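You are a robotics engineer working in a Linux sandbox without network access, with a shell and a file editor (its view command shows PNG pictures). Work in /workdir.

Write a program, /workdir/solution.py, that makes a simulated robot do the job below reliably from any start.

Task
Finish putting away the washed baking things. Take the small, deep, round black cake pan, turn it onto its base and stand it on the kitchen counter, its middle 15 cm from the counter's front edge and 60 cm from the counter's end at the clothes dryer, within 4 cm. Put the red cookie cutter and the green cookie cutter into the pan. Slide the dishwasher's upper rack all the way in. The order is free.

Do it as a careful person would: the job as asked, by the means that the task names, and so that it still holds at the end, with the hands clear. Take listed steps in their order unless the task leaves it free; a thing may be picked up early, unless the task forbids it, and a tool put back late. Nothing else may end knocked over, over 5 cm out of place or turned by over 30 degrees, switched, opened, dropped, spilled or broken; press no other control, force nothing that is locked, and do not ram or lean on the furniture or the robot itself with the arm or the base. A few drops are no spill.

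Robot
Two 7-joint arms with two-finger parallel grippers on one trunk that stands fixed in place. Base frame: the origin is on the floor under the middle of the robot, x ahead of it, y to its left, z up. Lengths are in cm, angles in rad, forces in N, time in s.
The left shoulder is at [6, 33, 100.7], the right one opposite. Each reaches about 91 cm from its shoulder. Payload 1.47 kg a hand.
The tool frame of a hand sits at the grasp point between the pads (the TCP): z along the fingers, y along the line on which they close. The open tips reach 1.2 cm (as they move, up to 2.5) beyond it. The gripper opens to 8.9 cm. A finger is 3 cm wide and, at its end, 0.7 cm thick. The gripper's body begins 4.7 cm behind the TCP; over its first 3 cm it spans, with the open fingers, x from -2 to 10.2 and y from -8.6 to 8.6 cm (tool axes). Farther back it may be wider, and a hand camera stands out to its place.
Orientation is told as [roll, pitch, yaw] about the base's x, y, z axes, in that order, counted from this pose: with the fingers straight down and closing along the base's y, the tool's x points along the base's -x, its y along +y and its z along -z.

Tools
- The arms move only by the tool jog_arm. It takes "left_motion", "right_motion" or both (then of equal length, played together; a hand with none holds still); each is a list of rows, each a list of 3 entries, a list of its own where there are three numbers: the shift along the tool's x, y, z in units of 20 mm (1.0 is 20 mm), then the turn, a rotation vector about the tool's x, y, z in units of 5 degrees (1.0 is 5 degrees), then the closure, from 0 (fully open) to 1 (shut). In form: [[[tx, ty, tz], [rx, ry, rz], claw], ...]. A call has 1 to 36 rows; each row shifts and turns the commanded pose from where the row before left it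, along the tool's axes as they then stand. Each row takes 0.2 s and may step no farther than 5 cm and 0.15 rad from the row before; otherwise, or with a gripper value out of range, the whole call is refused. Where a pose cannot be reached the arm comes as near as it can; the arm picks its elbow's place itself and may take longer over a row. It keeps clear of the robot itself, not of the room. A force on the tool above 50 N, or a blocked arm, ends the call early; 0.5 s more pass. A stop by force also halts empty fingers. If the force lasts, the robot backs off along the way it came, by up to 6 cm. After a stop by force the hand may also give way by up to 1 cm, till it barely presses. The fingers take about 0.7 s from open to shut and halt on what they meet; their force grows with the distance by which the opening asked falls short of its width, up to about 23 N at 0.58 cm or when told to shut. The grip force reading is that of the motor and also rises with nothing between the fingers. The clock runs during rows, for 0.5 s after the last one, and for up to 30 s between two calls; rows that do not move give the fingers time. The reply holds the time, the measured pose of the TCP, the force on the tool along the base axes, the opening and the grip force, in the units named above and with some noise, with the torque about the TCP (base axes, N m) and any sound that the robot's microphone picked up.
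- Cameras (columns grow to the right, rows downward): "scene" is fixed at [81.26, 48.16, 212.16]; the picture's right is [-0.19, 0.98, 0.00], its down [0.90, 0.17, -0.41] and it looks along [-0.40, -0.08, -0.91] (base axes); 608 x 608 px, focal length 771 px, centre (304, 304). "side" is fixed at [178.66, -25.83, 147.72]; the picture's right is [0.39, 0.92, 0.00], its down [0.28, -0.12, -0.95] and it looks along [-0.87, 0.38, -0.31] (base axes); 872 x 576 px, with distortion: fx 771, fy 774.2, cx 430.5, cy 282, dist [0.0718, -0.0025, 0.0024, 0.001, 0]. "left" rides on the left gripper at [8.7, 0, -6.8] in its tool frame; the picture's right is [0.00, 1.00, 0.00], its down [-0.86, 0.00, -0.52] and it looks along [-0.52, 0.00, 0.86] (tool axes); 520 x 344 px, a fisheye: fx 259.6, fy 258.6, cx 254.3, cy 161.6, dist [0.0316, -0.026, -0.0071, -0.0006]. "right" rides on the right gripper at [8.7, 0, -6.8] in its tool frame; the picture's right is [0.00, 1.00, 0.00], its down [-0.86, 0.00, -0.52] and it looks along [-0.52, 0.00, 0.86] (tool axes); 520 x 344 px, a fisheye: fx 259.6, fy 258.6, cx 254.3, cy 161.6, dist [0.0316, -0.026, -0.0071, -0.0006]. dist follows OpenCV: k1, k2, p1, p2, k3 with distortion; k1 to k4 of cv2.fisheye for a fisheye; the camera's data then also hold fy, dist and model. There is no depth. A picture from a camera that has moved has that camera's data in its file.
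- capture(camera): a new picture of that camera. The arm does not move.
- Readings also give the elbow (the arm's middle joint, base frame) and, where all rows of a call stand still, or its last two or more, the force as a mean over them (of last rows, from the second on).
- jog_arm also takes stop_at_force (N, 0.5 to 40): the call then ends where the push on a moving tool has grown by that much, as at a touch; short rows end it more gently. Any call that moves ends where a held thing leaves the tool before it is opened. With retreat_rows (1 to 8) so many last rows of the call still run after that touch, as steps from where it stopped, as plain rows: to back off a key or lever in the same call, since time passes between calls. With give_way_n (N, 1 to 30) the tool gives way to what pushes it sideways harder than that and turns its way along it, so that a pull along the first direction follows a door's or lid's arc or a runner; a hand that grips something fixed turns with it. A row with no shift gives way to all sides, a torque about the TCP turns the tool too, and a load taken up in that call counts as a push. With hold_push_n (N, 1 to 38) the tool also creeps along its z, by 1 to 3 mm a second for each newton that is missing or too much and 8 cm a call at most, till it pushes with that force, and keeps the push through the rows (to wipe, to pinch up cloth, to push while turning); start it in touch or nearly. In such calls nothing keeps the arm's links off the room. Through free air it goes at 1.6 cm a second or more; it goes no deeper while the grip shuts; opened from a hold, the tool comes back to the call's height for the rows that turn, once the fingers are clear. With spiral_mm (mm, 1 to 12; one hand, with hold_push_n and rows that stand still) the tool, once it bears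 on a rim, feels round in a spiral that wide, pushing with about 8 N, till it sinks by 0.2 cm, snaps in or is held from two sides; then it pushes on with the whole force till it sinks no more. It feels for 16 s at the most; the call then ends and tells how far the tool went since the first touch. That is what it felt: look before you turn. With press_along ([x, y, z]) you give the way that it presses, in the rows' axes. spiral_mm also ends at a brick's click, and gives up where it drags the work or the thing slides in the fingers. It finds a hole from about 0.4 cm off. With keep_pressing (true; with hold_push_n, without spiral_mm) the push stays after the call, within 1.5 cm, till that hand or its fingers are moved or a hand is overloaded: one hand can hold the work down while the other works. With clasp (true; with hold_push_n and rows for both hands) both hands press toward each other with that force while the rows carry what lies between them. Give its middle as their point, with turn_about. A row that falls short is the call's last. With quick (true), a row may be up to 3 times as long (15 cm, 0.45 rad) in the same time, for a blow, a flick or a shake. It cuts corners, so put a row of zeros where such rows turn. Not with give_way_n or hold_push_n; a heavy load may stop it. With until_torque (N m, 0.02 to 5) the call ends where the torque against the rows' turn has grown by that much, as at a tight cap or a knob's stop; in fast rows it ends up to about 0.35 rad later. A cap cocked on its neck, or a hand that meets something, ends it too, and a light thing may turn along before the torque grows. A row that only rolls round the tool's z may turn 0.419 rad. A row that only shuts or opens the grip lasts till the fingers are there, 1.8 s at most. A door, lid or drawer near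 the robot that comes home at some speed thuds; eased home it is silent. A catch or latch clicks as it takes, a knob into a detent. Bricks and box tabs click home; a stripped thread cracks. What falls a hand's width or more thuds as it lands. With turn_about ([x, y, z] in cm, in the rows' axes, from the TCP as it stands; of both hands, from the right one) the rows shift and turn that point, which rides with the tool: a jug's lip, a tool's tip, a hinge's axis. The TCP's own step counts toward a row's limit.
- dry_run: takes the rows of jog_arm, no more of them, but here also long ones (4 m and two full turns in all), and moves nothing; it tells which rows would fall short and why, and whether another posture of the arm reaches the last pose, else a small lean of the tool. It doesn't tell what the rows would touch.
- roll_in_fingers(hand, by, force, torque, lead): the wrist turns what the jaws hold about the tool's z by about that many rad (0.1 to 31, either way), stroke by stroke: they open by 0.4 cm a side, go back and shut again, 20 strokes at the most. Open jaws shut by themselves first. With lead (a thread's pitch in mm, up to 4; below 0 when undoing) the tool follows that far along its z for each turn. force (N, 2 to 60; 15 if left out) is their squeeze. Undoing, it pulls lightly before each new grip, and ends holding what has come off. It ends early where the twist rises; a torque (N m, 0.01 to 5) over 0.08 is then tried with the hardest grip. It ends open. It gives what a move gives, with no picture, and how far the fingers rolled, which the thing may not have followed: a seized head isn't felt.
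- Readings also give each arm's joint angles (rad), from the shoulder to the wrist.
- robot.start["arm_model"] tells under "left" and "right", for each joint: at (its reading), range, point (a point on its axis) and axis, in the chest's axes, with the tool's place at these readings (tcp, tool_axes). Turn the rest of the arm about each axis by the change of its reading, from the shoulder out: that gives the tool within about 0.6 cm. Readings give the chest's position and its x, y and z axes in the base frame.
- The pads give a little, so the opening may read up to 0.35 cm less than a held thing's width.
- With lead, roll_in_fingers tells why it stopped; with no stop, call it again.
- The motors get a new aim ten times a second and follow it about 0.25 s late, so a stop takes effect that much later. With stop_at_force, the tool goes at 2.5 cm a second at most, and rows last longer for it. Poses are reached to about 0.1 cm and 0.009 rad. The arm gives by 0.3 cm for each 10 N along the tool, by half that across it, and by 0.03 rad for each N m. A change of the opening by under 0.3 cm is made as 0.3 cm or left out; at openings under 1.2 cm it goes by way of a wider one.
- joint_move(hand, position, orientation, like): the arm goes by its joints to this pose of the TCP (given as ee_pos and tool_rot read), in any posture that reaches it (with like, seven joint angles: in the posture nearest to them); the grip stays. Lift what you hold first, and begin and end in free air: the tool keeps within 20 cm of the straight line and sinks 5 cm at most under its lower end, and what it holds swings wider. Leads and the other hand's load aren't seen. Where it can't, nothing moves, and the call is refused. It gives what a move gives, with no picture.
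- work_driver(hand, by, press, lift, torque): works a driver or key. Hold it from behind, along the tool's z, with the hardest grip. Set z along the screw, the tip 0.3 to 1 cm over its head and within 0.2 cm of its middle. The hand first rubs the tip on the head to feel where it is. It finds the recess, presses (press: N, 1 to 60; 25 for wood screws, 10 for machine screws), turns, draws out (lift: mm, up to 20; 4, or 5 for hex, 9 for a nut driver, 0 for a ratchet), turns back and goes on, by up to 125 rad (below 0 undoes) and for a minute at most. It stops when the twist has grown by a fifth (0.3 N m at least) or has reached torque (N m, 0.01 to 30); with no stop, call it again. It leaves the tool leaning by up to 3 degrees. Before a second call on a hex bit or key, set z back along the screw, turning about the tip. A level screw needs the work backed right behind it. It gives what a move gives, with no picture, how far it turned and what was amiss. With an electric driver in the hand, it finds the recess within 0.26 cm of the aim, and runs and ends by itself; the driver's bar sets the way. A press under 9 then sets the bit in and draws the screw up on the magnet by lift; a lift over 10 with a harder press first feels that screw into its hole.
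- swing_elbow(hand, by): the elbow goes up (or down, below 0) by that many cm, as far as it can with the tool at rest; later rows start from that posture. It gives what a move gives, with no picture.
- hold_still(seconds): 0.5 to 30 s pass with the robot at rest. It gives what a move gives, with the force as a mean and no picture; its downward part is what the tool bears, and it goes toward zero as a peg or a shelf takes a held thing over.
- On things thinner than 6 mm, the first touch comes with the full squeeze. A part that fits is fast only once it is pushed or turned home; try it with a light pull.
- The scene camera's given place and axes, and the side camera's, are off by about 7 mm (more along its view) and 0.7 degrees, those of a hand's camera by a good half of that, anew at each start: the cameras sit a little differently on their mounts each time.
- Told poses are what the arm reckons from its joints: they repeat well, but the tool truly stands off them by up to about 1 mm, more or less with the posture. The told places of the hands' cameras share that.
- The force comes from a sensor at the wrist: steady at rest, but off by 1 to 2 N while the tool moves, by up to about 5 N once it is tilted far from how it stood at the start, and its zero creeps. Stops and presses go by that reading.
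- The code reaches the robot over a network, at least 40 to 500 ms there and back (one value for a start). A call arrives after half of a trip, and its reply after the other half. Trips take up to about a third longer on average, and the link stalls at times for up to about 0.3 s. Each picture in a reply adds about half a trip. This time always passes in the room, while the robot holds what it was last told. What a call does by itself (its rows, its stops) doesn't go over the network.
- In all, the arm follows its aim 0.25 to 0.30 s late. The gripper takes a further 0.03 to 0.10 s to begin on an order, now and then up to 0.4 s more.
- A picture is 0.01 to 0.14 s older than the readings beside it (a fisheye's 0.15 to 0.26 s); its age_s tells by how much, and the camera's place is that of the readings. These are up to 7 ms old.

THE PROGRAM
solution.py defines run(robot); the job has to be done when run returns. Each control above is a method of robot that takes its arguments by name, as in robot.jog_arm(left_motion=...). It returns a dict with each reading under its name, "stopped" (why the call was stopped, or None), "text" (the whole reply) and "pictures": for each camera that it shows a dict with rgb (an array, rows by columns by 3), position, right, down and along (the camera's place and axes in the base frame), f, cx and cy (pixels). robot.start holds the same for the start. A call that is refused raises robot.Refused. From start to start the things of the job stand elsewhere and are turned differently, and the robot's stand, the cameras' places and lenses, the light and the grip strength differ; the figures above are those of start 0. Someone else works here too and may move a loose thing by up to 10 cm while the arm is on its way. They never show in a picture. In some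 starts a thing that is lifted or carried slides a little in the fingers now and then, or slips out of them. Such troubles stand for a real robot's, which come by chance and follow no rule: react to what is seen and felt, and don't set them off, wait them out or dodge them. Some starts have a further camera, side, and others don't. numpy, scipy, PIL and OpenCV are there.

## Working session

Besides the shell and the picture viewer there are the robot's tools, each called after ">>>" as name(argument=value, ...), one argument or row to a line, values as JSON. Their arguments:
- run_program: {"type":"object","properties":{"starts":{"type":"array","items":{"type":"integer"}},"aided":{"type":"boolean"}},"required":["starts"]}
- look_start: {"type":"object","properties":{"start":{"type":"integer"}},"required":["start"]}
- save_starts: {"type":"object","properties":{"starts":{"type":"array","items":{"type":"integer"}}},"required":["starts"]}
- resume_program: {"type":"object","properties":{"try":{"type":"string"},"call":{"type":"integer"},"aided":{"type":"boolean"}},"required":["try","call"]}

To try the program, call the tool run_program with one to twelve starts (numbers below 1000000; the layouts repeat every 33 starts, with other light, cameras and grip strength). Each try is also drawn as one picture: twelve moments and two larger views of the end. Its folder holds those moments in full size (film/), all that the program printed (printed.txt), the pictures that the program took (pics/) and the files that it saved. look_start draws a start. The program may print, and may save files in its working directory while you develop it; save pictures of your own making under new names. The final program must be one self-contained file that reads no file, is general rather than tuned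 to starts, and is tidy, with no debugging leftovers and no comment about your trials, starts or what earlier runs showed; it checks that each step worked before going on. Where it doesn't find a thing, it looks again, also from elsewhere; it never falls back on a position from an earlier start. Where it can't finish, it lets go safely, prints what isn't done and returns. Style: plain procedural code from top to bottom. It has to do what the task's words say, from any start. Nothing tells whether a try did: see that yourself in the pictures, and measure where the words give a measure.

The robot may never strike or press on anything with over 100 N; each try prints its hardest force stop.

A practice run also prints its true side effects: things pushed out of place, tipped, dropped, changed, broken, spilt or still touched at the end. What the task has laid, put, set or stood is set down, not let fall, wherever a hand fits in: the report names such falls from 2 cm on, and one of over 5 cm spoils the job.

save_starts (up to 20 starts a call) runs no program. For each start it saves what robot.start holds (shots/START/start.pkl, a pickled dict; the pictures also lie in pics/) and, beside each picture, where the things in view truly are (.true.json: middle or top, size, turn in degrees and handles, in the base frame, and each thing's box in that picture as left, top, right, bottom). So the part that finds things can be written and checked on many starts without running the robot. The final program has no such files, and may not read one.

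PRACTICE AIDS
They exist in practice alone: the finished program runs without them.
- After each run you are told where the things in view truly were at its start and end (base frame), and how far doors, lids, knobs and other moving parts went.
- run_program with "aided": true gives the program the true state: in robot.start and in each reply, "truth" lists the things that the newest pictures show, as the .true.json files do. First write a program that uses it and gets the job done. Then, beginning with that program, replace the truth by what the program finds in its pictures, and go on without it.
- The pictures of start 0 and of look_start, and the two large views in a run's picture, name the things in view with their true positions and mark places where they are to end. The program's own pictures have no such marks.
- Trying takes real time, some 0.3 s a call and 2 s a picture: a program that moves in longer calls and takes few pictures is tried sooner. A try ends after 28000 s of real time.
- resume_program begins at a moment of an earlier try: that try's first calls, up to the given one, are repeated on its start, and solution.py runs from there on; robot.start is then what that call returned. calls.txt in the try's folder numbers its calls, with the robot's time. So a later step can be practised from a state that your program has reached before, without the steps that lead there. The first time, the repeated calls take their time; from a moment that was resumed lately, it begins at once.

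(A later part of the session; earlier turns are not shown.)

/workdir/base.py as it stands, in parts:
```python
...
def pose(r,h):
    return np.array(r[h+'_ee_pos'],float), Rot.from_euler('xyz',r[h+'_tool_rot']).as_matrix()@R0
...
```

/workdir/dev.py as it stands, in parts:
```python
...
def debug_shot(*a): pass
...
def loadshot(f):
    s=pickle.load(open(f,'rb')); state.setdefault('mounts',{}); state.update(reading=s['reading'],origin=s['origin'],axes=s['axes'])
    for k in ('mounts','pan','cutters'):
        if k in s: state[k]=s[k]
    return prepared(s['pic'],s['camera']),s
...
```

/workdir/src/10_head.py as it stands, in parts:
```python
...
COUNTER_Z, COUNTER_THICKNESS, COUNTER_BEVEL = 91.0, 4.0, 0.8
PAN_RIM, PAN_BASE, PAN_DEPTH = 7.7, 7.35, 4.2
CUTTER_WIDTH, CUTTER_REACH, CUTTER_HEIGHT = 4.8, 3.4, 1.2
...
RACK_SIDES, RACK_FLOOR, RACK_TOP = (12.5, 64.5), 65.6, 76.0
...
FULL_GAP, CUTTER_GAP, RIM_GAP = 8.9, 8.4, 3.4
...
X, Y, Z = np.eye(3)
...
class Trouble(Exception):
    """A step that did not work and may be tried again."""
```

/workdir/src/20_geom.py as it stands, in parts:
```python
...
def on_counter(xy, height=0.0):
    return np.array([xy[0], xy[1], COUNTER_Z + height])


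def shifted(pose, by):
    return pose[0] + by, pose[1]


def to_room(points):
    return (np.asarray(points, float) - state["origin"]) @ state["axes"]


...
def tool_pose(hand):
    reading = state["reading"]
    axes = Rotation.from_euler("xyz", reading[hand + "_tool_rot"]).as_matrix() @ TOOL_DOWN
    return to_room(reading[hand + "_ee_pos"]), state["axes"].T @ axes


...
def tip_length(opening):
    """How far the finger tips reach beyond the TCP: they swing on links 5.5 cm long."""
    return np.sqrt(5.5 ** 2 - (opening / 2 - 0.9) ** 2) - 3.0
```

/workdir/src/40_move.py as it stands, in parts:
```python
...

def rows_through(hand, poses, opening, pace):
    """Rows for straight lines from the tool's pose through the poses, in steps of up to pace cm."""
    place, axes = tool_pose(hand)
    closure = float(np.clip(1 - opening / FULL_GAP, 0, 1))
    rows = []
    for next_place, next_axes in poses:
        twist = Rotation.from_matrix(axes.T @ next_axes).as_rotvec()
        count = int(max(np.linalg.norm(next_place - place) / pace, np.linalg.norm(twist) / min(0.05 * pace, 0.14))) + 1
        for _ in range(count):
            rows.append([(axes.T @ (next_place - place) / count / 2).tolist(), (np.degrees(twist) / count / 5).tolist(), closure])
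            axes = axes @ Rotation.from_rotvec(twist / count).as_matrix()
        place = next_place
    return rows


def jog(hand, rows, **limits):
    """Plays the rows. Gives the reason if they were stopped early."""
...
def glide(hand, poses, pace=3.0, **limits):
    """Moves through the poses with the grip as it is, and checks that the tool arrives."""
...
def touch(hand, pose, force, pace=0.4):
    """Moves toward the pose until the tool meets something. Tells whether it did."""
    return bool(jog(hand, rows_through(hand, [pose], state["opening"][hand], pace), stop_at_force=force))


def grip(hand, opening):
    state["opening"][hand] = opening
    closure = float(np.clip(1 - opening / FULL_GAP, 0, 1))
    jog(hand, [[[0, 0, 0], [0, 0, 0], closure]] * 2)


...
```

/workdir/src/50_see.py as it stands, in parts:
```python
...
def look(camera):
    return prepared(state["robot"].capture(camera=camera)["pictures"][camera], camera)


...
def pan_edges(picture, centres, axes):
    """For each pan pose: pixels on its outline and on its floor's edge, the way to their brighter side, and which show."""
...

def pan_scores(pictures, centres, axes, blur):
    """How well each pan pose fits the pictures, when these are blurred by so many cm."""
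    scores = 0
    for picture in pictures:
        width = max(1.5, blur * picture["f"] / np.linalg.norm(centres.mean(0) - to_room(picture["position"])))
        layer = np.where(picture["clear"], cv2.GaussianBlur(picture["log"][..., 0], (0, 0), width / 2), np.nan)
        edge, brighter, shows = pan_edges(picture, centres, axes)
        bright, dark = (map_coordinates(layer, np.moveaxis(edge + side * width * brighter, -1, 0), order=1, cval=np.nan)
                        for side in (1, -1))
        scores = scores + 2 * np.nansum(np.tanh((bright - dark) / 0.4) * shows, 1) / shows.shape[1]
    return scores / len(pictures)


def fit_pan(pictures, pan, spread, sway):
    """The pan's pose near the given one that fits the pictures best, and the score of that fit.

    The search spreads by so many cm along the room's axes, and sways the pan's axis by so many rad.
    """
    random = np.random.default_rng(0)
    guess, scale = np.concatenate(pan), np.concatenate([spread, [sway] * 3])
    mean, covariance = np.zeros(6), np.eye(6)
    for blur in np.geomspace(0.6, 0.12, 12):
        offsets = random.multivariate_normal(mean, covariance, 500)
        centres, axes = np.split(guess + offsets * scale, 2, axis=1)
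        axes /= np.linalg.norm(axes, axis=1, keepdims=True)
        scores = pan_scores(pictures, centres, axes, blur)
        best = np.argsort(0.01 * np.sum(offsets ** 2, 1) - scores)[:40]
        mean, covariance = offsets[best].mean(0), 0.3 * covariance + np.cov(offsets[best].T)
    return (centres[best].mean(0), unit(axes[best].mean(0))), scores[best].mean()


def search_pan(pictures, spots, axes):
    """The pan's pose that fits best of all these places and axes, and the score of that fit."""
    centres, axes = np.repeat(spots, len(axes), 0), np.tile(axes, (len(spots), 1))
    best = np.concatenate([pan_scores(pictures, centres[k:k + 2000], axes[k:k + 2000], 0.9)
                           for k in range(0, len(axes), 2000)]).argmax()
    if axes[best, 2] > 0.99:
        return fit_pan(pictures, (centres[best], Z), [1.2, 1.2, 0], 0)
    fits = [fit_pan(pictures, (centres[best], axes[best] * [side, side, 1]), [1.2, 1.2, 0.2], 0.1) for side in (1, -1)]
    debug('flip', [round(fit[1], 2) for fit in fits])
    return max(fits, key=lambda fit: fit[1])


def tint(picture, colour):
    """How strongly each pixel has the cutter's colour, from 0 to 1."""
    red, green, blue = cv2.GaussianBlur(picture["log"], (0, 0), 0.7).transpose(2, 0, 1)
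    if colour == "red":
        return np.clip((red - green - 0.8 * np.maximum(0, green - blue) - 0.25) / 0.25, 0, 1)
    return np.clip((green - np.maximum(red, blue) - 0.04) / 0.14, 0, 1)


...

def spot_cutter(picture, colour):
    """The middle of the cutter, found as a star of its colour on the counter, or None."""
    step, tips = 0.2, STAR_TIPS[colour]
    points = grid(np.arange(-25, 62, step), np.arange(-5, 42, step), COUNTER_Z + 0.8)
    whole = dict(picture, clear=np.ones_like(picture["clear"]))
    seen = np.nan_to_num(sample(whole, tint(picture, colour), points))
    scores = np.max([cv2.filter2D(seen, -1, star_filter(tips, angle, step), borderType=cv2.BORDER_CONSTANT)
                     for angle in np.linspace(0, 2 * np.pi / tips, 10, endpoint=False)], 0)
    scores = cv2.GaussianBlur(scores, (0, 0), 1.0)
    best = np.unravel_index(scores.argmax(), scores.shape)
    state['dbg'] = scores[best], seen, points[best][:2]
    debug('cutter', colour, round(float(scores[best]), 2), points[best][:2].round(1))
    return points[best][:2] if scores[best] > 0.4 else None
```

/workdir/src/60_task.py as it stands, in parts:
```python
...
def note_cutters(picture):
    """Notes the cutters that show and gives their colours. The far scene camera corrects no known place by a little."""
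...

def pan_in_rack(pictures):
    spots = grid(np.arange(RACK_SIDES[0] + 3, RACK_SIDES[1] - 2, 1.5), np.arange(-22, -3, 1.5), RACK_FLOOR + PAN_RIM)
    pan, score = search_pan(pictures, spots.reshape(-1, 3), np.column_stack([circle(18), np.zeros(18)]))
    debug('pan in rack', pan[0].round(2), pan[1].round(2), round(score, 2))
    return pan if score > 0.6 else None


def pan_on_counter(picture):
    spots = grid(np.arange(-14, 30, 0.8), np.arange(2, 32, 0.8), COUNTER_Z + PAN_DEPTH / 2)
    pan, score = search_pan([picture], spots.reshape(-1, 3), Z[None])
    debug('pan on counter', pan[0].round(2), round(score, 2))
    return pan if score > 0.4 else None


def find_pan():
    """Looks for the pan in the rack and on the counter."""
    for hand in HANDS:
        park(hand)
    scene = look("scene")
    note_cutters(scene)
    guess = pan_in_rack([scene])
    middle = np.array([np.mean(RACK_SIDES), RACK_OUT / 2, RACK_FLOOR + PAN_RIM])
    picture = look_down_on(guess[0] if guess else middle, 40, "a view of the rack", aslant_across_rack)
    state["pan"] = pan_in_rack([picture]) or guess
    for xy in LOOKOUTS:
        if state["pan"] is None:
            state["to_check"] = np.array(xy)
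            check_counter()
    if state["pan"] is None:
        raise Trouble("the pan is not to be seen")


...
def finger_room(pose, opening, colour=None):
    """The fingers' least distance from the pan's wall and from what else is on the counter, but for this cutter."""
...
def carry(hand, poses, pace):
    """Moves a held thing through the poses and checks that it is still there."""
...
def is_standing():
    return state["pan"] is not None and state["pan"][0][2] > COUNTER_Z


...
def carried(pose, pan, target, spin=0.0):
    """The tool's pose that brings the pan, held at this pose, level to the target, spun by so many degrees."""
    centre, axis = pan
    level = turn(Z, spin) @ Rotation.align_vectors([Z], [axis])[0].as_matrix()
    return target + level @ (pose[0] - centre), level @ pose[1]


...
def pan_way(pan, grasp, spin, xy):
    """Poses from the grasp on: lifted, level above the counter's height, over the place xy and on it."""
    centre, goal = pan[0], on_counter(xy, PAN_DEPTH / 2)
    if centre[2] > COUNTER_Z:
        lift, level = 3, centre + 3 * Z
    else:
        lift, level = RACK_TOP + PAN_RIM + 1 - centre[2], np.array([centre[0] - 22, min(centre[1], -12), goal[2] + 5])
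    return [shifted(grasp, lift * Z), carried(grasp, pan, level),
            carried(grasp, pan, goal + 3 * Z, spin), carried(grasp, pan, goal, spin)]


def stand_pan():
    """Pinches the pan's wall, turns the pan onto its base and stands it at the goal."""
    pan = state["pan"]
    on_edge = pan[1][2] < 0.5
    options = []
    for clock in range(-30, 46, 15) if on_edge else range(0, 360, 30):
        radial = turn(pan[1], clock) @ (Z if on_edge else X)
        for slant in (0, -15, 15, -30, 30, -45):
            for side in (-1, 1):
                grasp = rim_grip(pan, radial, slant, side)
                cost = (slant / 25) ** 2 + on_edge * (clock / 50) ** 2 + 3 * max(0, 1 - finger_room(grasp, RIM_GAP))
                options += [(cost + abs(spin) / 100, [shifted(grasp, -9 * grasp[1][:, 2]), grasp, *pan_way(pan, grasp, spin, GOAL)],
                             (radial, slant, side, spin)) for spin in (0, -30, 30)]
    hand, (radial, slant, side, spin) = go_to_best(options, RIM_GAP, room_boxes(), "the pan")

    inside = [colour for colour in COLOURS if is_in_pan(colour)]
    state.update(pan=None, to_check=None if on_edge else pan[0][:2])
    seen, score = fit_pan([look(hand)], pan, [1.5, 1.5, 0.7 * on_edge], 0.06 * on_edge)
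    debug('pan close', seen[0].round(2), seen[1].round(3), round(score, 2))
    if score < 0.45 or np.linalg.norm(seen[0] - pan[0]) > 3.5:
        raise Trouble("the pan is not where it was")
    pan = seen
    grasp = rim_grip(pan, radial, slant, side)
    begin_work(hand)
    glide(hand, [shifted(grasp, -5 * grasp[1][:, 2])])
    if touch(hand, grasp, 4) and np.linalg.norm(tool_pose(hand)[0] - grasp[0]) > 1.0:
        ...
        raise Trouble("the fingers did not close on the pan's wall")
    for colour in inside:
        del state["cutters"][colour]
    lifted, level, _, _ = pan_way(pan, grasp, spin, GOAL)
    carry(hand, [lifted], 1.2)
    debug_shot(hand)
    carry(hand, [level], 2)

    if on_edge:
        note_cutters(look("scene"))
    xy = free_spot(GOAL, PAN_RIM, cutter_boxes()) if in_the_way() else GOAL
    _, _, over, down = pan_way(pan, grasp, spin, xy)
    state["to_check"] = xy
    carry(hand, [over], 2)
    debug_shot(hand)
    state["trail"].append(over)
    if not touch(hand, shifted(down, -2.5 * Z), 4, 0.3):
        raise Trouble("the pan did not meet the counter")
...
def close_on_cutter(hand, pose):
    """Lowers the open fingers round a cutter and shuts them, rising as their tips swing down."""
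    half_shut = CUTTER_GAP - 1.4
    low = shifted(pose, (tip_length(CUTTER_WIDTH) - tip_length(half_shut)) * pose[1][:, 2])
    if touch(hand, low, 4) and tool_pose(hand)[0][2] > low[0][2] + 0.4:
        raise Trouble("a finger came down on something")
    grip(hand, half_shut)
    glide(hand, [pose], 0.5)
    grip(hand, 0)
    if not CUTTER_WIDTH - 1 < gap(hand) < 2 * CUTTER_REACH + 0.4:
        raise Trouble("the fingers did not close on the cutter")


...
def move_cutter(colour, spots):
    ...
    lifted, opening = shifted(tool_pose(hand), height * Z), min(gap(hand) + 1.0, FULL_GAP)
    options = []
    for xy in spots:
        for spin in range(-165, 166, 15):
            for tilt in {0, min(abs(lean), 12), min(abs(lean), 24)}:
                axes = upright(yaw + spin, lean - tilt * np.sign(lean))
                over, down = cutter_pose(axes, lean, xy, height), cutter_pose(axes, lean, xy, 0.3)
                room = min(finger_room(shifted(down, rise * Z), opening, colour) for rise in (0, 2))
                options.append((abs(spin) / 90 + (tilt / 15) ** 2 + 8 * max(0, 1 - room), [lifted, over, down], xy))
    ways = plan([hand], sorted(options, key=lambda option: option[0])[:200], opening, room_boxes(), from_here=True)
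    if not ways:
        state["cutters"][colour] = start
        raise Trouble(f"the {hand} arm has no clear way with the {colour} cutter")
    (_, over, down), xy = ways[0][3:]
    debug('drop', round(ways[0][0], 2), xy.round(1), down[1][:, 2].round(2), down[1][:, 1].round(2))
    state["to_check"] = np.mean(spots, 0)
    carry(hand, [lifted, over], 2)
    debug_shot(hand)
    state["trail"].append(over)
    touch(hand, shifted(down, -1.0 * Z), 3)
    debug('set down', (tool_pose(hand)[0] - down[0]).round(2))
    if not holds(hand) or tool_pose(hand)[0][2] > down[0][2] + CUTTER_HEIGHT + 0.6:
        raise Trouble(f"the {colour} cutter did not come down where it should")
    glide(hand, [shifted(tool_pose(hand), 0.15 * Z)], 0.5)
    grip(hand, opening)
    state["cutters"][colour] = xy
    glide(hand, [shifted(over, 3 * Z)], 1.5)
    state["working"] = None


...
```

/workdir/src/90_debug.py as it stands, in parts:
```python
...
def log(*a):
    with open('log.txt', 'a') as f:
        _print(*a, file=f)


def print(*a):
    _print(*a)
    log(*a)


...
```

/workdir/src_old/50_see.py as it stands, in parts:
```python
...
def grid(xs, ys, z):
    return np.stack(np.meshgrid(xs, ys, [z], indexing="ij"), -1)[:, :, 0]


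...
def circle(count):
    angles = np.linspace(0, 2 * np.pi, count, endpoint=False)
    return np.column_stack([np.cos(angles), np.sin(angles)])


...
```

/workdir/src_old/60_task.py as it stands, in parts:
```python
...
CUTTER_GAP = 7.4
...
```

View /workdir/v/a.png

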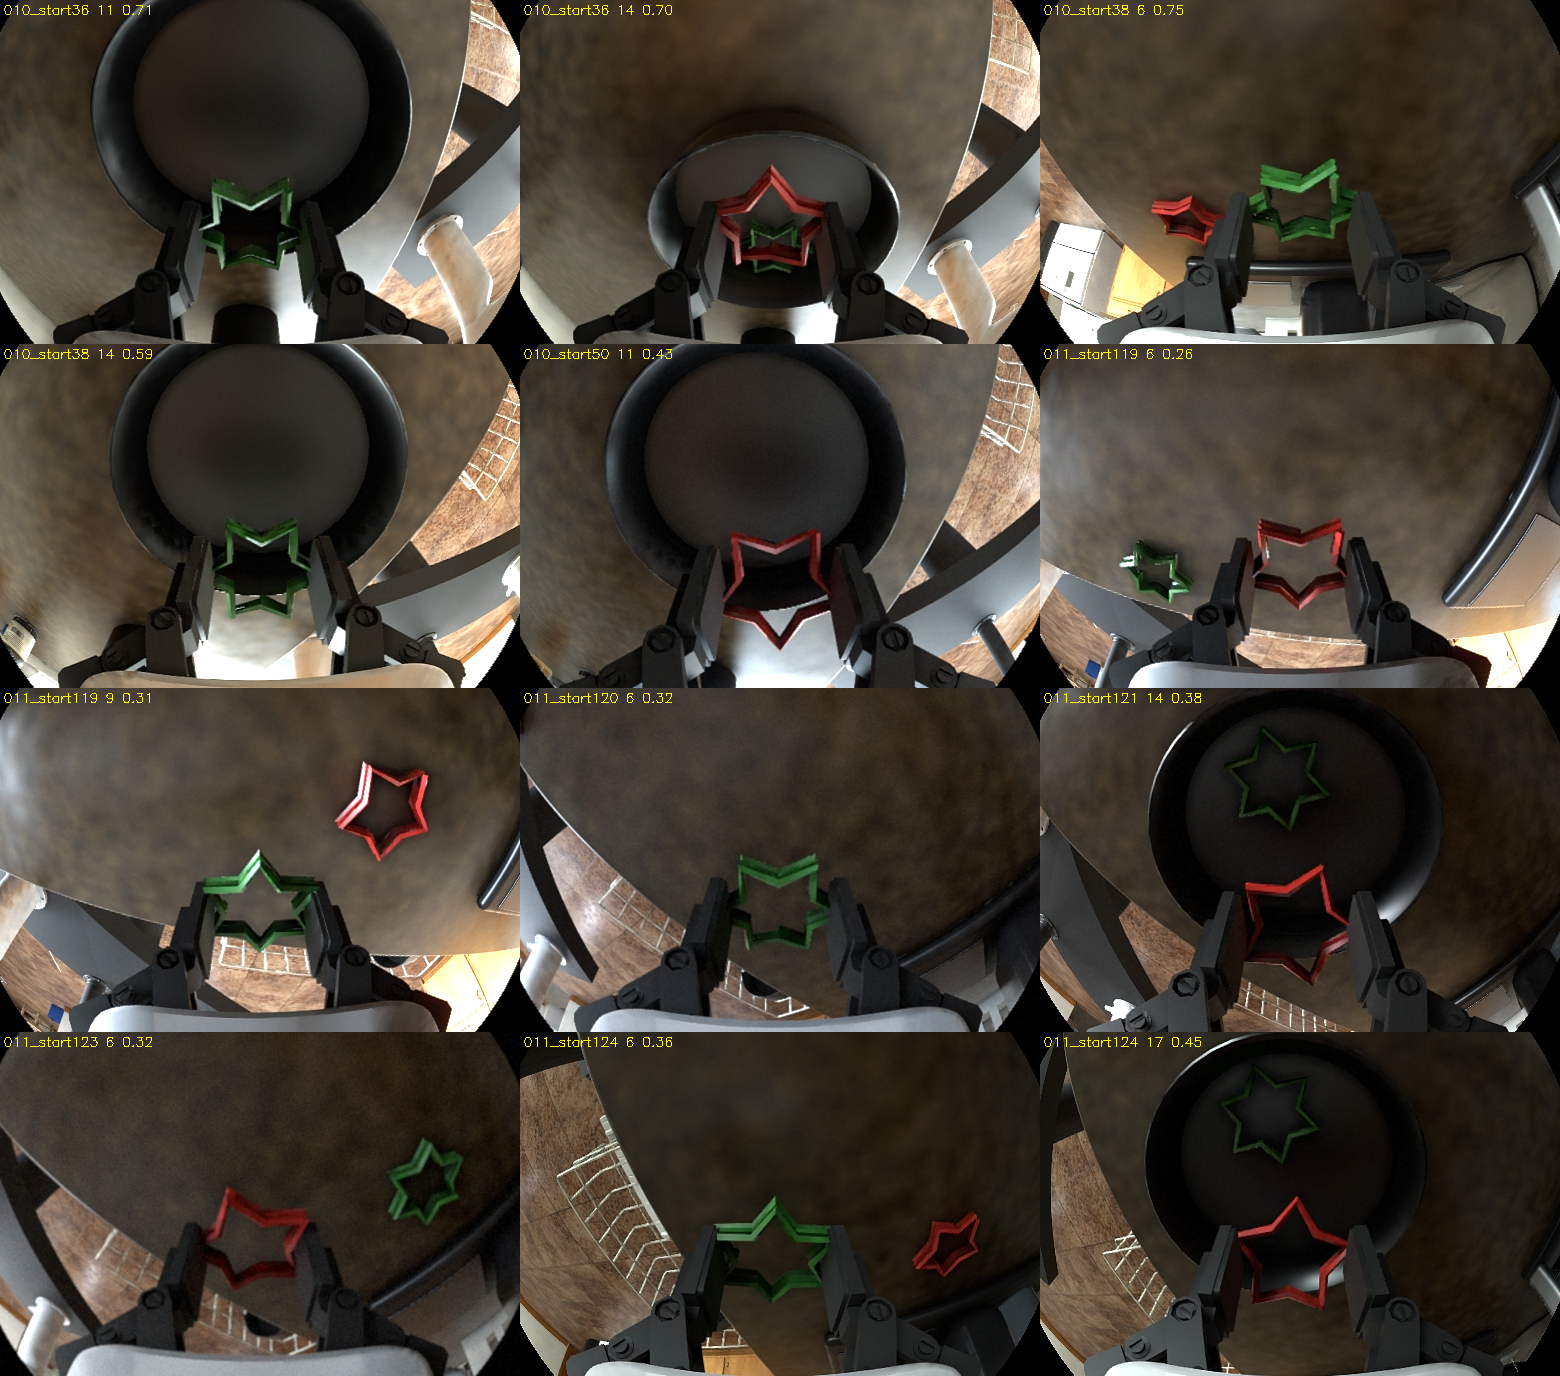

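```bash
cd /workdir && cp -r src src_b12 && python3 - <<'E'
import re
def sub(f,a,b):
    s=open(f).read(); assert s.count(a)==1,(f,a,s.count(a)); open(f,'w').write(s.replace(a,b))
M='src/40_move.py'; S='src/50_see.py'; T='src/60_task.py'
sub(M,'''def rows_through(hand, poses, opening, pace):''','''def closure(opening):
    return float(np.clip(1 - opening / FULL_GAP, 0, 1))


def rows_through(hand, poses, opening, pace):''')
sub(M,'''    closure = float(np.clip(1 - opening / FULL_GAP, 0, 1))
    rows = []''','''    rows = []''')
sub(M,'''            rows.append([(axes.T @ (next_place - place) / count / 2).tolist(), (np.degrees(twist) / count / 5).tolist(), closure])
''','''            shift = axes.T @ (next_place - place) / count
            rows.append([(shift / 2).tolist(), (np.degrees(twist) / count / 5).tolist(), closure(opening)])
''')
sub(M,'''    closure = float(np.clip(1 - opening / FULL_GAP, 0, 1))
    jog(hand, [[[0, 0, 0], [0, 0, 0], closure]] * 2)''','''    jog(hand, [[[0, 0, 0], [0, 0, 0], closure(opening)]] * 2)''')

sub(S,'''def spot_cutter(picture, colour):
    """The middle of the cutter, found as a star of its colour on the counter, or None."""''','''def spot_cutter(picture, colour, height=0.0):
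    """The middle of the cutter, found as a star of its colour at this height over the counter, or None."""''')
sub(S,"np.arange(-5, 42, step), COUNTER_Z + 0.8)","np.arange(-5, 42, step), COUNTER_Z + height + 0.8)")
sub(S,'''    centres, axes = np.repeat(spots, len(axes), 0), np.tile(axes, (len(spots), 1))
''','''    spots = spots.reshape(-1, 3)
    centres, axes = np.repeat(spots, len(axes), 0), np.tile(axes, (len(spots), 1))
''')

sub(T,'''def pan_in_rack(pictures):
    spots = grid(np.arange(RACK_SIDES[0] + 3, RACK_SIDES[1] - 2, 1.5), np.arange(-22, -3, 1.5), RACK_FLOOR + PAN_RIM)
    pan, score = search_pan(pictures, spots.reshape(-1, 3), np.column_stack([circle(18), np.zeros(18)]))
    debug('pan in rack', pan[0].round(2), pan[1].round(2), round(score, 2))
''','''def pan_in_rack(picture):
    """The pan, standing on its edge or lying on its base in the rack, or None."""
    xs, sideways = np.arange(RACK_SIDES[0] + 3, RACK_SIDES[1] - 2, 1.5), np.column_stack([circle(18), np.zeros(18)])
    on_edge = search_pan(picture, grid(xs, np.arange(-22, -3, 1.5), RACK_FLOOR + PAN_RIM), sideways)
    lying = search_pan(picture, grid(xs, np.arange(-20, 2.0), RACK_FLOOR + PAN_DEPTH / 2), Z[None])
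    pan, score = max(on_edge, lying, key=lambda fit: fit[1])
    debug('pan in rack', pan[0].round(2), pan[1].round(2), round(on_edge[1], 2), round(lying[1], 2))
''')
sub(T,"search_pan([picture], spots.reshape(-1, 3), Z[None])","search_pan(picture, spots, Z[None])")
sub(T,"guess = pan_in_rack([scene])","guess = pan_in_rack(scene)")
sub(T,"pan_in_rack([picture]) or guess","pan_in_rack(picture) or guess")
sub(T,"fit_pan([look(hand)], pan,","fit_pan(look(hand), pan,")
sub(S,'''def pan_scores(pictures, centres, axes, blur):
    """How well each pan pose fits the pictures, when these are blurred by so many cm."""
    scores = 0
    for picture in pictures:
        width = max(1.5, blur * picture["f"] / np.linalg.norm(centres.mean(0) - to_room(picture["position"])))
        layer = np.where(picture["clear"], cv2.GaussianBlur(picture["log"][..., 0], (0, 0), width / 2), np.nan)
        edge, brighter, shows = pan_edges(picture, centres, axes)
        bright, dark = (map_coordinates(layer, np.moveaxis(edge + side * width * brighter, -1, 0), order=1, cval=np.nan)
                        for side in (1, -1))
        scores = scores + 2 * np.nansum(np.tanh((bright - dark) / 0.4) * shows, 1) / shows.shape[1]
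    return scores / len(pictures)
''','''def pan_scores(picture, centres, axes, blur):
    """How well each pan pose fits the picture, when that is blurred by so many cm."""
    width = max(1.5, blur * picture["f"] / np.linalg.norm(centres.mean(0) - to_room(picture["position"])))
    layer = np.where(picture["clear"], cv2.GaussianBlur(picture["log"][..., 0], (0, 0), width / 2), np.nan)
    edge, brighter, shows = pan_edges(picture, centres, axes)
    bright, dark = (map_coordinates(layer, np.moveaxis(edge + side * width * brighter, -1, 0), order=1, cval=np.nan)
                    for side in (1, -1))
    return 2 * np.nansum(np.tanh((bright - dark) / 0.4) * shows, 1) / shows.shape[1]
''')
s=open(S).read()
a=s.index('def fit_pan'); b=s.index('def tint')
s=s[:a]+s[a:b].replace('pictures','picture')+s[b:]
open(S,'w').write(s)

sub(T,'''    centre, goal = pan[0], on_counter(xy, PAN_DEPTH / 2)
    if centre[2] > COUNTER_Z:
        lift, level = 3, centre + 3 * Z
    else:
        lift, level = RACK_TOP + PAN_RIM + 1 - centre[2], np.array([centre[0] - 22, min(centre[1], -12), goal[2] + 5])
    return [shifted(grasp, lift * Z), carried(grasp, pan, level),
''','''    centre, goal = pan[0], on_counter(xy, PAN_DEPTH / 2)
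    if centre[2] > COUNTER_Z:
        lifted = level = centre + 3 * Z
    else:
        lifted = np.array([centre[0], min(centre[1], -11), RACK_TOP + PAN_RIM + 1])
        level = np.array([centre[0] - 22, min(centre[1], -12), goal[2] + 5])
    return [shifted(grasp, lifted - centre), carried(grasp, pan, level),
''')
sub(T,'''    on_edge = pan[1][2] < 0.5
''','''    on_edge, in_rack = pan[1][2] < 0.5, not is_standing()
''')
sub(T,"to_check=None if on_edge else pan[0][:2]","to_check=None if in_rack else pan[0][:2]")
sub(T,'''    if on_edge:
        note_cutters(look("scene"))''','''    if in_rack:
        note_cutters(look("scene"))''')

sub(T,'''    """Lowers the open fingers round a cutter and shuts them, rising as their tips swing down."""
    half_shut = CUTTER_GAP - 1.4
    low = shifted(pose, (tip_length(CUTTER_WIDTH) - tip_length(half_shut)) * pose[1][:, 2])
    if touch(hand, low, 4) and tool_pose(hand)[0][2] > low[0][2] + 0.4:
        raise Trouble("a finger came down on something")
    grip(hand, half_shut)
    glide(hand, [pose], 0.5)
    grip(hand, 0)
''','''    """Lowers the open fingers round a cutter and shuts them, drawing back as far as their tips swing down."""
    openings = np.linspace(CUTTER_GAP, CUTTER_WIDTH, 10)
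    swings = np.diff(tip_length(openings)).tolist()
    low = shifted(pose, sum(swings) * pose[1][:, 2])
    if touch(hand, low, 4) and tool_pose(hand)[0][2] > low[0][2] + 0.4:
        raise Trouble("a finger came down on something")
    jog(hand, [[[0, 0, -back / 2], [0, 0, 0], closure(opening)] for back, opening in zip(swings, openings[1:])])
    grip(hand, 0)
''')
sub(T,"8 * max(0, 1 - room), [lifted, over, down], xy))","8 * max(0, 1 - room), [lifted, over, down], (xy, tilt)))")
sub(T,"    (_, over, down), xy = ways[0][3:]\n","    (_, over, down), (xy, tilt) = ways[0][3:]\n")
sub(T,'''    carry(hand, [lifted, over], 2)
    debug_shot(hand)
''','''    carry(hand, [lifted, over], 2)

    # The cutter may have rolled or slid between the fingers, so the hand makes up for where it shows.
    held_at = spot_cutter(look(hand), colour, height + CUTTER_WIDTH / 2 * np.sin(np.radians(tilt)))
    error = np.zeros(3) if held_at is None else np.append(held_at - xy, 0)
    debug('held', error.round(2), round(finger_room(shifted(down, -error), opening, colour), 2))
    if 0.3 < np.linalg.norm(error) < 2.5 and finger_room(shifted(down, -error), opening, colour) > 0.3:
        over, down = shifted(over, -error), shifted(down, -error)
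        carry(hand, [over], 1)
''')
E
cat > t_lie.py <<'E'
from dev import *
import dev
def debug(*a):
    if a[0]=='pan in rack': print('   ',*a[1:],end='')
dev.debug=debug
for d in sorted(glob.glob('runs/01[012]_*')):
    L=open(d+'/log.txt').read().split('\n'); n=None; k=0
    for l in L:
        if l.startswith('shot'): n=int(l.split()[1])
        if l.startswith('pan in rack') and k<4:
            k+=1
            pic,s=loadshot(f'{d}/shot_{n:03d}.pkl')
            print(d[5:],n,s['camera'],end=''); pan_in_rack(pic)
            print('  true',[(to_room(t['centre']).round(1).tolist(),t['tilt']) for t in (s['truth'] or []) if t['name']=='cake pan'])
E
OMP_NUM_THREADS=1 python3 t_lie.py
```

```text
010_start36 3 scene    [ 47.06 -12.67  73.26] [-0.97  0.14  0.18] 0.6 0.41  true [([45.5, -12.9, 73.3], 85)]
010_start36 4 right    [ 45.39 -12.83  73.01] [-1.   -0.02  0.06] 1.0 0.7  true [([45.5, -12.9, 73.3], 85)]
010_start38 3 scene    [ 45.28 -13.11  73.28] [-1.    0.01  0.06] 1.08 0.42  true [([45.4, -13.2, 73.3], 85)]
010_start38 4 right    [ 45.37 -13.28  73.01] [-1.   -0.02  0.08] 0.93 0.56  true [([45.4, -13.2, 73.3], 85)]
010_start39 3 scene    [ 43.06 -10.3   73.27] [-1.   -0.04  0.07] 0.94 0.38  true [([45.7, -13.1, 73.3], 85)]
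010_start39 4 left    [ 45.46 -13.48  73.12] [-1.   -0.01  0.07] 0.96 0.49  true [([45.7, -13.1, 73.3], 85)]
010_start41 3 scene    [ 45.55 -13.12  73.2 ] [-1.   -0.04  0.07] 1.07 0.4  true [([45.2, -12.9, 73.3], 85)]
010_start41 4 right    [ 45.22 -12.88  72.95] [-1.   -0.01  0.07] 1.02 0.54  true [([45.2, -12.9, 73.3], 85)]
010_start44 3 scene    [ 43.92 -12.69  73.22] [-1.    0.01  0.05] 0.92 0.45  true [([45.0, -13.2, 73.3], 85)]
010_start44 4 right    [ 44.93 -13.16  72.95] [-1.    0.    0.07] 0.98 0.55  true [([45.0, -13.2, 73.3], 85)]
010_start46 3 scene    [ 46.3  -11.85  73.24] [-1.    0.01  0.06] 1.04 0.36  true [([45.2, -13.3, 73.3], 85)]
010_start46 4 right    [ 45.22 -13.25  73.1 ] [-1.   -0.01  0.06] 0.98 0.46  true [([45.2, -13.3, 73.3], 85)]
010_start47 3 scene    [ 44.2  -12.89  73.3 ] [-1.    0.02  0.05] 0.96 0.34  true [([45.4, -13.1, 73.3], 85)]
010_start47 4 right    [ 45.43 -12.9   73.04] [-1.   -0.01  0.06] 1.01 0.56  true [([45.4, -13.1, 73.3], 85)]
010_start48 3 scene    [ 44.17 -14.03  73.23] [-1.   -0.04  0.05] 0.99 0.54  true [([45.4, -13.1, 73.3], 85)]
010_start48 4 right    [ 45.24 -12.86  73.03] [-1.    0.01  0.07] 1.03 0.56  true [([45.4, -13.1, 73.3], 85)]
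010_start49 3 scene    [ 44.91 -14.12  73.25] [-1.    0.    0.07] 1.04 0.33  true [([45.2, -13.3, 73.3], 85)]
010_start49 4 right    [ 45.37 -13.08  72.99] [-1.    0.01  0.08] 1.03 0.55  true [([45.2, -13.3, 73.3], 85)]
010_start50 3 scene    [ 45.26 -14.16  73.19] [-1.    0.03  0.05] 0.94 0.33  true [([45.6, -13.4, 73.3], 85)]
010_start50 4 right    [ 45.82 -13.43  73.15] [-1.    0.    0.07] 0.94 0.55  true [([45.6, -13.4, 73.3], 85)]
011_start119 3 scene    [ 44.75 -13.39  73.23] [-1.   -0.    0.06] 1.0 0.44  true []
011_start119 4 right    [ 45.41 -13.71  73.13] [-1.   -0.02  0.08] 0.95 0.42  true []
011_start120 3 scene    [ 46.63 -13.17  73.21] [-1.   -0.03  0.06] 1.07 0.35  true []
011_start120 4 right    [ 46.08 -13.33  73.05] [-1.   -0.    0.06] 1.1 0.71  true []
011_start121 3 scene    [ 45.19 -14.18  73.24] [-1.   -0.04  0.07] 0.9 0.34  true []
011_start121 4 right    [ 46.01 -13.07  73.  ] [-1.   -0.    0.08] 1.01 0.41  true []
011_start122 3 scene    [ 46.41 -14.08  73.26] [-1.    0.    0.06] 0.96 0.45  true []
011_start122 4 right    [ 45.29 -12.82  72.99] [-1.    0.02  0.08] 0.91 0.59  true []
011_start123 3 scene    [ 47.78 -12.11  73.27] [-1.   -0.    0.05] 0.89 0.48  true []
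011_start123 4 right    [ 44.98 -13.22  73.1 ] [-1.    0.    0.06] 1.01 0.65  true []
011_start124 3 scene    [ 45.11 -14.17  73.18] [-1.   -0.04  0.06] 1.02 0.41  true []
011_start124 4 right    [ 45.85 -13.33  72.97] [-1.   -0.01  0.07] 0.99 0.58  true []
011_start125 3 scene    [ 45.6  -12.55  73.3 ] [-1.   -0.01  0.07] 0.94 0.38  true []
011_start125 4 right    [ 45.34 -13.53  73.02] [-1.   -0.02  0.06] 1.04 0.6  true []
011_start126 3 scene    [ 44.67 -15.94  73.24] [-1.   -0.    0.06] 1.0 0.37  true []
011_start126 4 right    [ 44.51 -12.64  73.01] [-1.    0.    0.06] 0.95 0.62  true []
012_start13 3 scene    [ 44.6  -14.05  73.23] [-1.   -0.02  0.07] 0.92 0.43  true [([46.3, -13.3, 73.3], 85)]
012_start13 4 right    [ 46.   -13.15  72.97] [-1.   -0.03  0.06] 0.96 0.51  true [([46.3, -13.3, 73.3], 85)]
012_start13 9 scene    [ 33.24 -12.54  67.7 ] [0. 0. 1.] 0.8 1.03  true [([34.6, -12.0, 67.9], 0)]
012_start13 10 right    [ 34.53 -11.78  67.7 ] [0. 0. 1.] 0.65 0.86  true [([34.6, -12.0, 67.9], 0)]
012_start15 3 scene    [ 47.16 -13.63  73.28] [-1.   -0.01  0.03] 0.94 0.39  true [([46.1, -13.0, 73.3], 85)]
012_start15 4 right    [ 45.98 -13.37  72.99] [-1.   -0.01  0.07] 0.84 0.53  true [([46.1, -13.0, 73.3], 85)]
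012_start15 9 scene    [ 56.73 -13.89  67.7 ] [0. 0. 1.] 0.56 1.17  true [([55.4, -13.0, 67.9], 0)]
012_start15 10 right    [ 55.57 -13.78  67.7 ] [0. 0. 1.] 0.42 0.79  true [([55.4, -13.0, 67.9], 0)]
012_start17 3 scene    [ 45.37 -12.19  73.26] [-1.   -0.03  0.07] 0.94 0.39  true [([46.6, -13.1, 73.3], 85)]
012_start17 4 right    [ 46.7  -13.36  73.01] [-1.   -0.    0.06] 0.98 0.44  true [([46.6, -13.1, 73.3], 85)]
012_start3 3 scene    [ 46.14 -13.47  73.21] [-1.   -0.03  0.07] 1.05 0.43  true [([46.4, -13.2, 73.3], 85)]
012_start3 4 right    [ 46.46 -13.09  73.06] [-1.   -0.    0.09] 0.97 0.54  true [([46.4, -13.2, 73.3], 85)]
012_start3 6 scene    [ 46.41 -12.85  73.17] [-0.99 -0.04  0.1 ] 1.06 0.35  true [([46.6, -12.7, 73.3], 84)]
012_start3 7 right    [ 46.56 -12.56  73.15] [-0.99 -0.04  0.09] 1.0 0.47  true [([46.6, -12.7, 73.3], 84)]
012_start5 3 scene    [ 46.87 -13.7   73.22] [-1.    0.    0.06] 1.09 0.28  true [([46.1, -12.8, 73.3], 85)]
012_start5 4 right    [ 45.83 -12.44  72.99] [-1.   -0.03  0.07] 0.99 0.67  true [([46.1, -12.8, 73.3], 85)]
012_start5 10 scene    [ 47.04 -13.96  73.24] [-0.98 -0.01  0.17] 1.17 0.5  true [([46.3, -12.9, 73.3], 79)]
012_start5 11 right    [ 45.93 -12.55  73.22] [-0.98 -0.02  0.19] 1.03 0.5  true [([46.3, -12.9, 73.3], 79)]
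012_start8 3 scene    [ 45.62 -14.08  73.33] [-1.    0.04  0.05] 0.87 0.38  true [([45.7, -13.1, 73.3], 85)]
012_start8 4 right    [ 46.17 -13.35  73.03] [-1.    0.02  0.07] 1.06 0.58  true [([45.7, -13.1, 73.3], 85)]
012_start8 7 scene    [34.97 -4.98 73.29] [-0.12  0.98  0.12] 0.69 0.68  true [([35.4, -0.3, 67.9], 0)]
012_start8 8 left    [32.19 -3.77 73.35] [-0.92 -0.38 -0.06] 0.56 0.49  true [([35.4, -0.3, 67.9], 0)]
```

```bash
cd /workdir && cat mock.py | head -150
```

```text
exec(open('/workdir/dev.py').read())
import traceback
LOG=[]
def debug(*a):
    if a[0] in('plan','drop','grip'): LOG.append(a)
class Mock:
    class Refused(Exception): pass
    def __init__(s,i,seed=0,moved=False):
        s.start,T=truth.load(i); s.o,s.K=Kof(i); s.r=dict(s.start,stopped=None); s.rng=np.random.default_rng(seed+i)
        s.cut={c:np.array(t['centre'],float) for c,t in zip(COLOURS,[t for t in T if t['name']=='cookie mold'])}
        if moved:
            for c in COLOURS:
                while True:
                    p=(s.cut[c]-s.o)@s.K+np.r_[s.rng.uniform(-10,10,2),0]
                    if p[1]>2.5 and min(box_distance(p,b) for b in FURNITURE[1:])>3.5 and all(np.linalg.norm(s.o+s.K@p-s.cut[d])>7.5 for d in COLOURS if d!=c): break
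                s.cut[c]=s.o+s.K@p
        s.pan=(s.o+s.K@PAN0[0],s.K@PAN0[1]); s.held={}; s.t=0; s.yaw={c:s.rng.uniform(0,90) for c in COLOURS}; s.least=99
    def setq(s,h,q):
        _,_,p,A=chain(h,q); s.r=dict(s.r); s.r[h+'_joint angles']=q[0].tolist(); s.r[h+'_ee_pos']=to_base(p[0]).tolist()
        B=state['axes']@A[0]; s.r[h+'_tool_rot']=Rotation.from_matrix(B@TOOL_DOWN).as_euler('xyz').tolist()
        if h in s.held:
            n,c,a=s.held[h]; P=to_base(p[0])+B@c
            if n=='pan': s.pan=(P,B@a)
            else: s.cut[n]=P
    def joint_move(s,hand,position,orientation,like):
        s.setq(hand,np.array([like])); s.t+=1.5; s.r['stopped']=None; return s.r
    def jog_arm(s,left_motion=None,right_motion=None,stop_at_force=None,**k):
        h='left' if left_motion else 'right'; q=joints(h); _,_,p,A=chain(h,q); p,A=p[0],A[0]; s.r=dict(s.r,stopped=None); s.t+=.7
        for sh,ro,cl in left_motion or right_motion:
            assert np.linalg.norm(sh)*2<=5 and np.radians(np.linalg.norm(ro)*5)<=.15
            p=p+A@np.array(sh)*2; A=A@Rotation.from_rotvec(np.radians(ro)*5).as_matrix(); q,_=solve(h,q,p[None],A[None],4); s.setq(h,q); s.t+=.2
            g=8.9*(1-cl); P=to_base(p); B=state['axes']@A
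            if h in s.held and g>0.1:
                n=s.held.pop(h)[0]
                if n=='pan': s.pan=(np.r_[s.pan[0][:2],93.1],Z)
                else: s.cut[n][2]=91.6
            if h not in s.held:
                if g<.1 and s.r[h+'_grip_width']>.1:
                    for n,c in s.cut.items():
                        if np.linalg.norm(c-P)<3.5:
                            s.held[h]=(n,(c-P)@B,None); a=abs((np.degrees(np.arctan2(B[1,1],B[0,1]))-s.yaw[n]+45)%90-45); g=4.8 if a<18 else 4.8*(np.cos(np.radians(a))+np.sin(np.radians(a)))
                    if h not in s.held and 6<np.linalg.norm(s.pan[0]-P)<9.5: s.held[h]=('pan',(s.pan[0]-P)@B,s.pan[1]@B); g=.5
                s.r[h+'_grip_width']=g
            elif stop_at_force:
                n=s.held[h][0]
                if (n=='pan' and 90<s.pan[0][2]<93.1) or (n!='pan' and s.cut[n][2]<91.8): s.r['stopped']='force'; break
            v=((P-s.o)@s.K)[1]
            if stop_at_force and g<.1 and h not in s.held and P[2]<79 and (v>7.0 or (stop_at_force<5 and v>-29)): s.r['stopped']='force'; break
        return s.r
def look(c): return dict(camera=c)
def prepared(*a): return None
def find_front_edge(p,h,d):
    R=state['robot']; ax=state['axes'].T@R.K; return np.degrees(np.arctan2(ax[1,0],ax[0,0])),to_room(R.o)@ax[:,1]
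def find_counter_end(p): return to_room(state['robot'].o)[0]-60
def spot_cutter(p,c): return to_room(state['robot'].cut[c])[:2]
def truepan(): R=state['robot']; return to_room(R.pan[0]),R.pan[1]@state['axes']
def pan_in_rack(p): return truepan() if truepan()[0][2]<85 else None
def pan_on_counter(p): return truepan() if truepan()[0][2]>85 else None
def fit_pan(*a): return truepan(),1.0
if __name__=='__main__':
  moved=sys.argv[1]=='m'; verbose=sys.argv[1]=='v'
  for i in [int(a) for a in sys.argv[2:]]:
    R=Mock(i,moved=moved); LOG.clear(); t=time.time(); c0={c:((p-R.o)@R.K)[:2].round(0).tolist() for c,p in R.cut.items()}
    print('==',i,((-R.o)@R.K)[:2].round(0),round(np.degrees(np.arctan2(R.K[1,1],R.K[0,1]))),c0)
    run(R)
    print('  ',' | '.join(f"{a[1].replace('a view of the','v').replace('the ','')} {a[2][0]} {a[3]}"+(f" {a[8][1:]}" if a[8] is not None and 'rack' not in a[1] else '') if a[0]=='plan' else f"{a[0]} {a[1]}" if a[0]=='drop' else f"grip {len(a[2])} {a[3]:.1f}" for a in LOG),f'sim {R.t:.0f} cpu {time.time()-t:.0f}',flush=True)
    if verbose:
        for a in LOG: print(*a)
```

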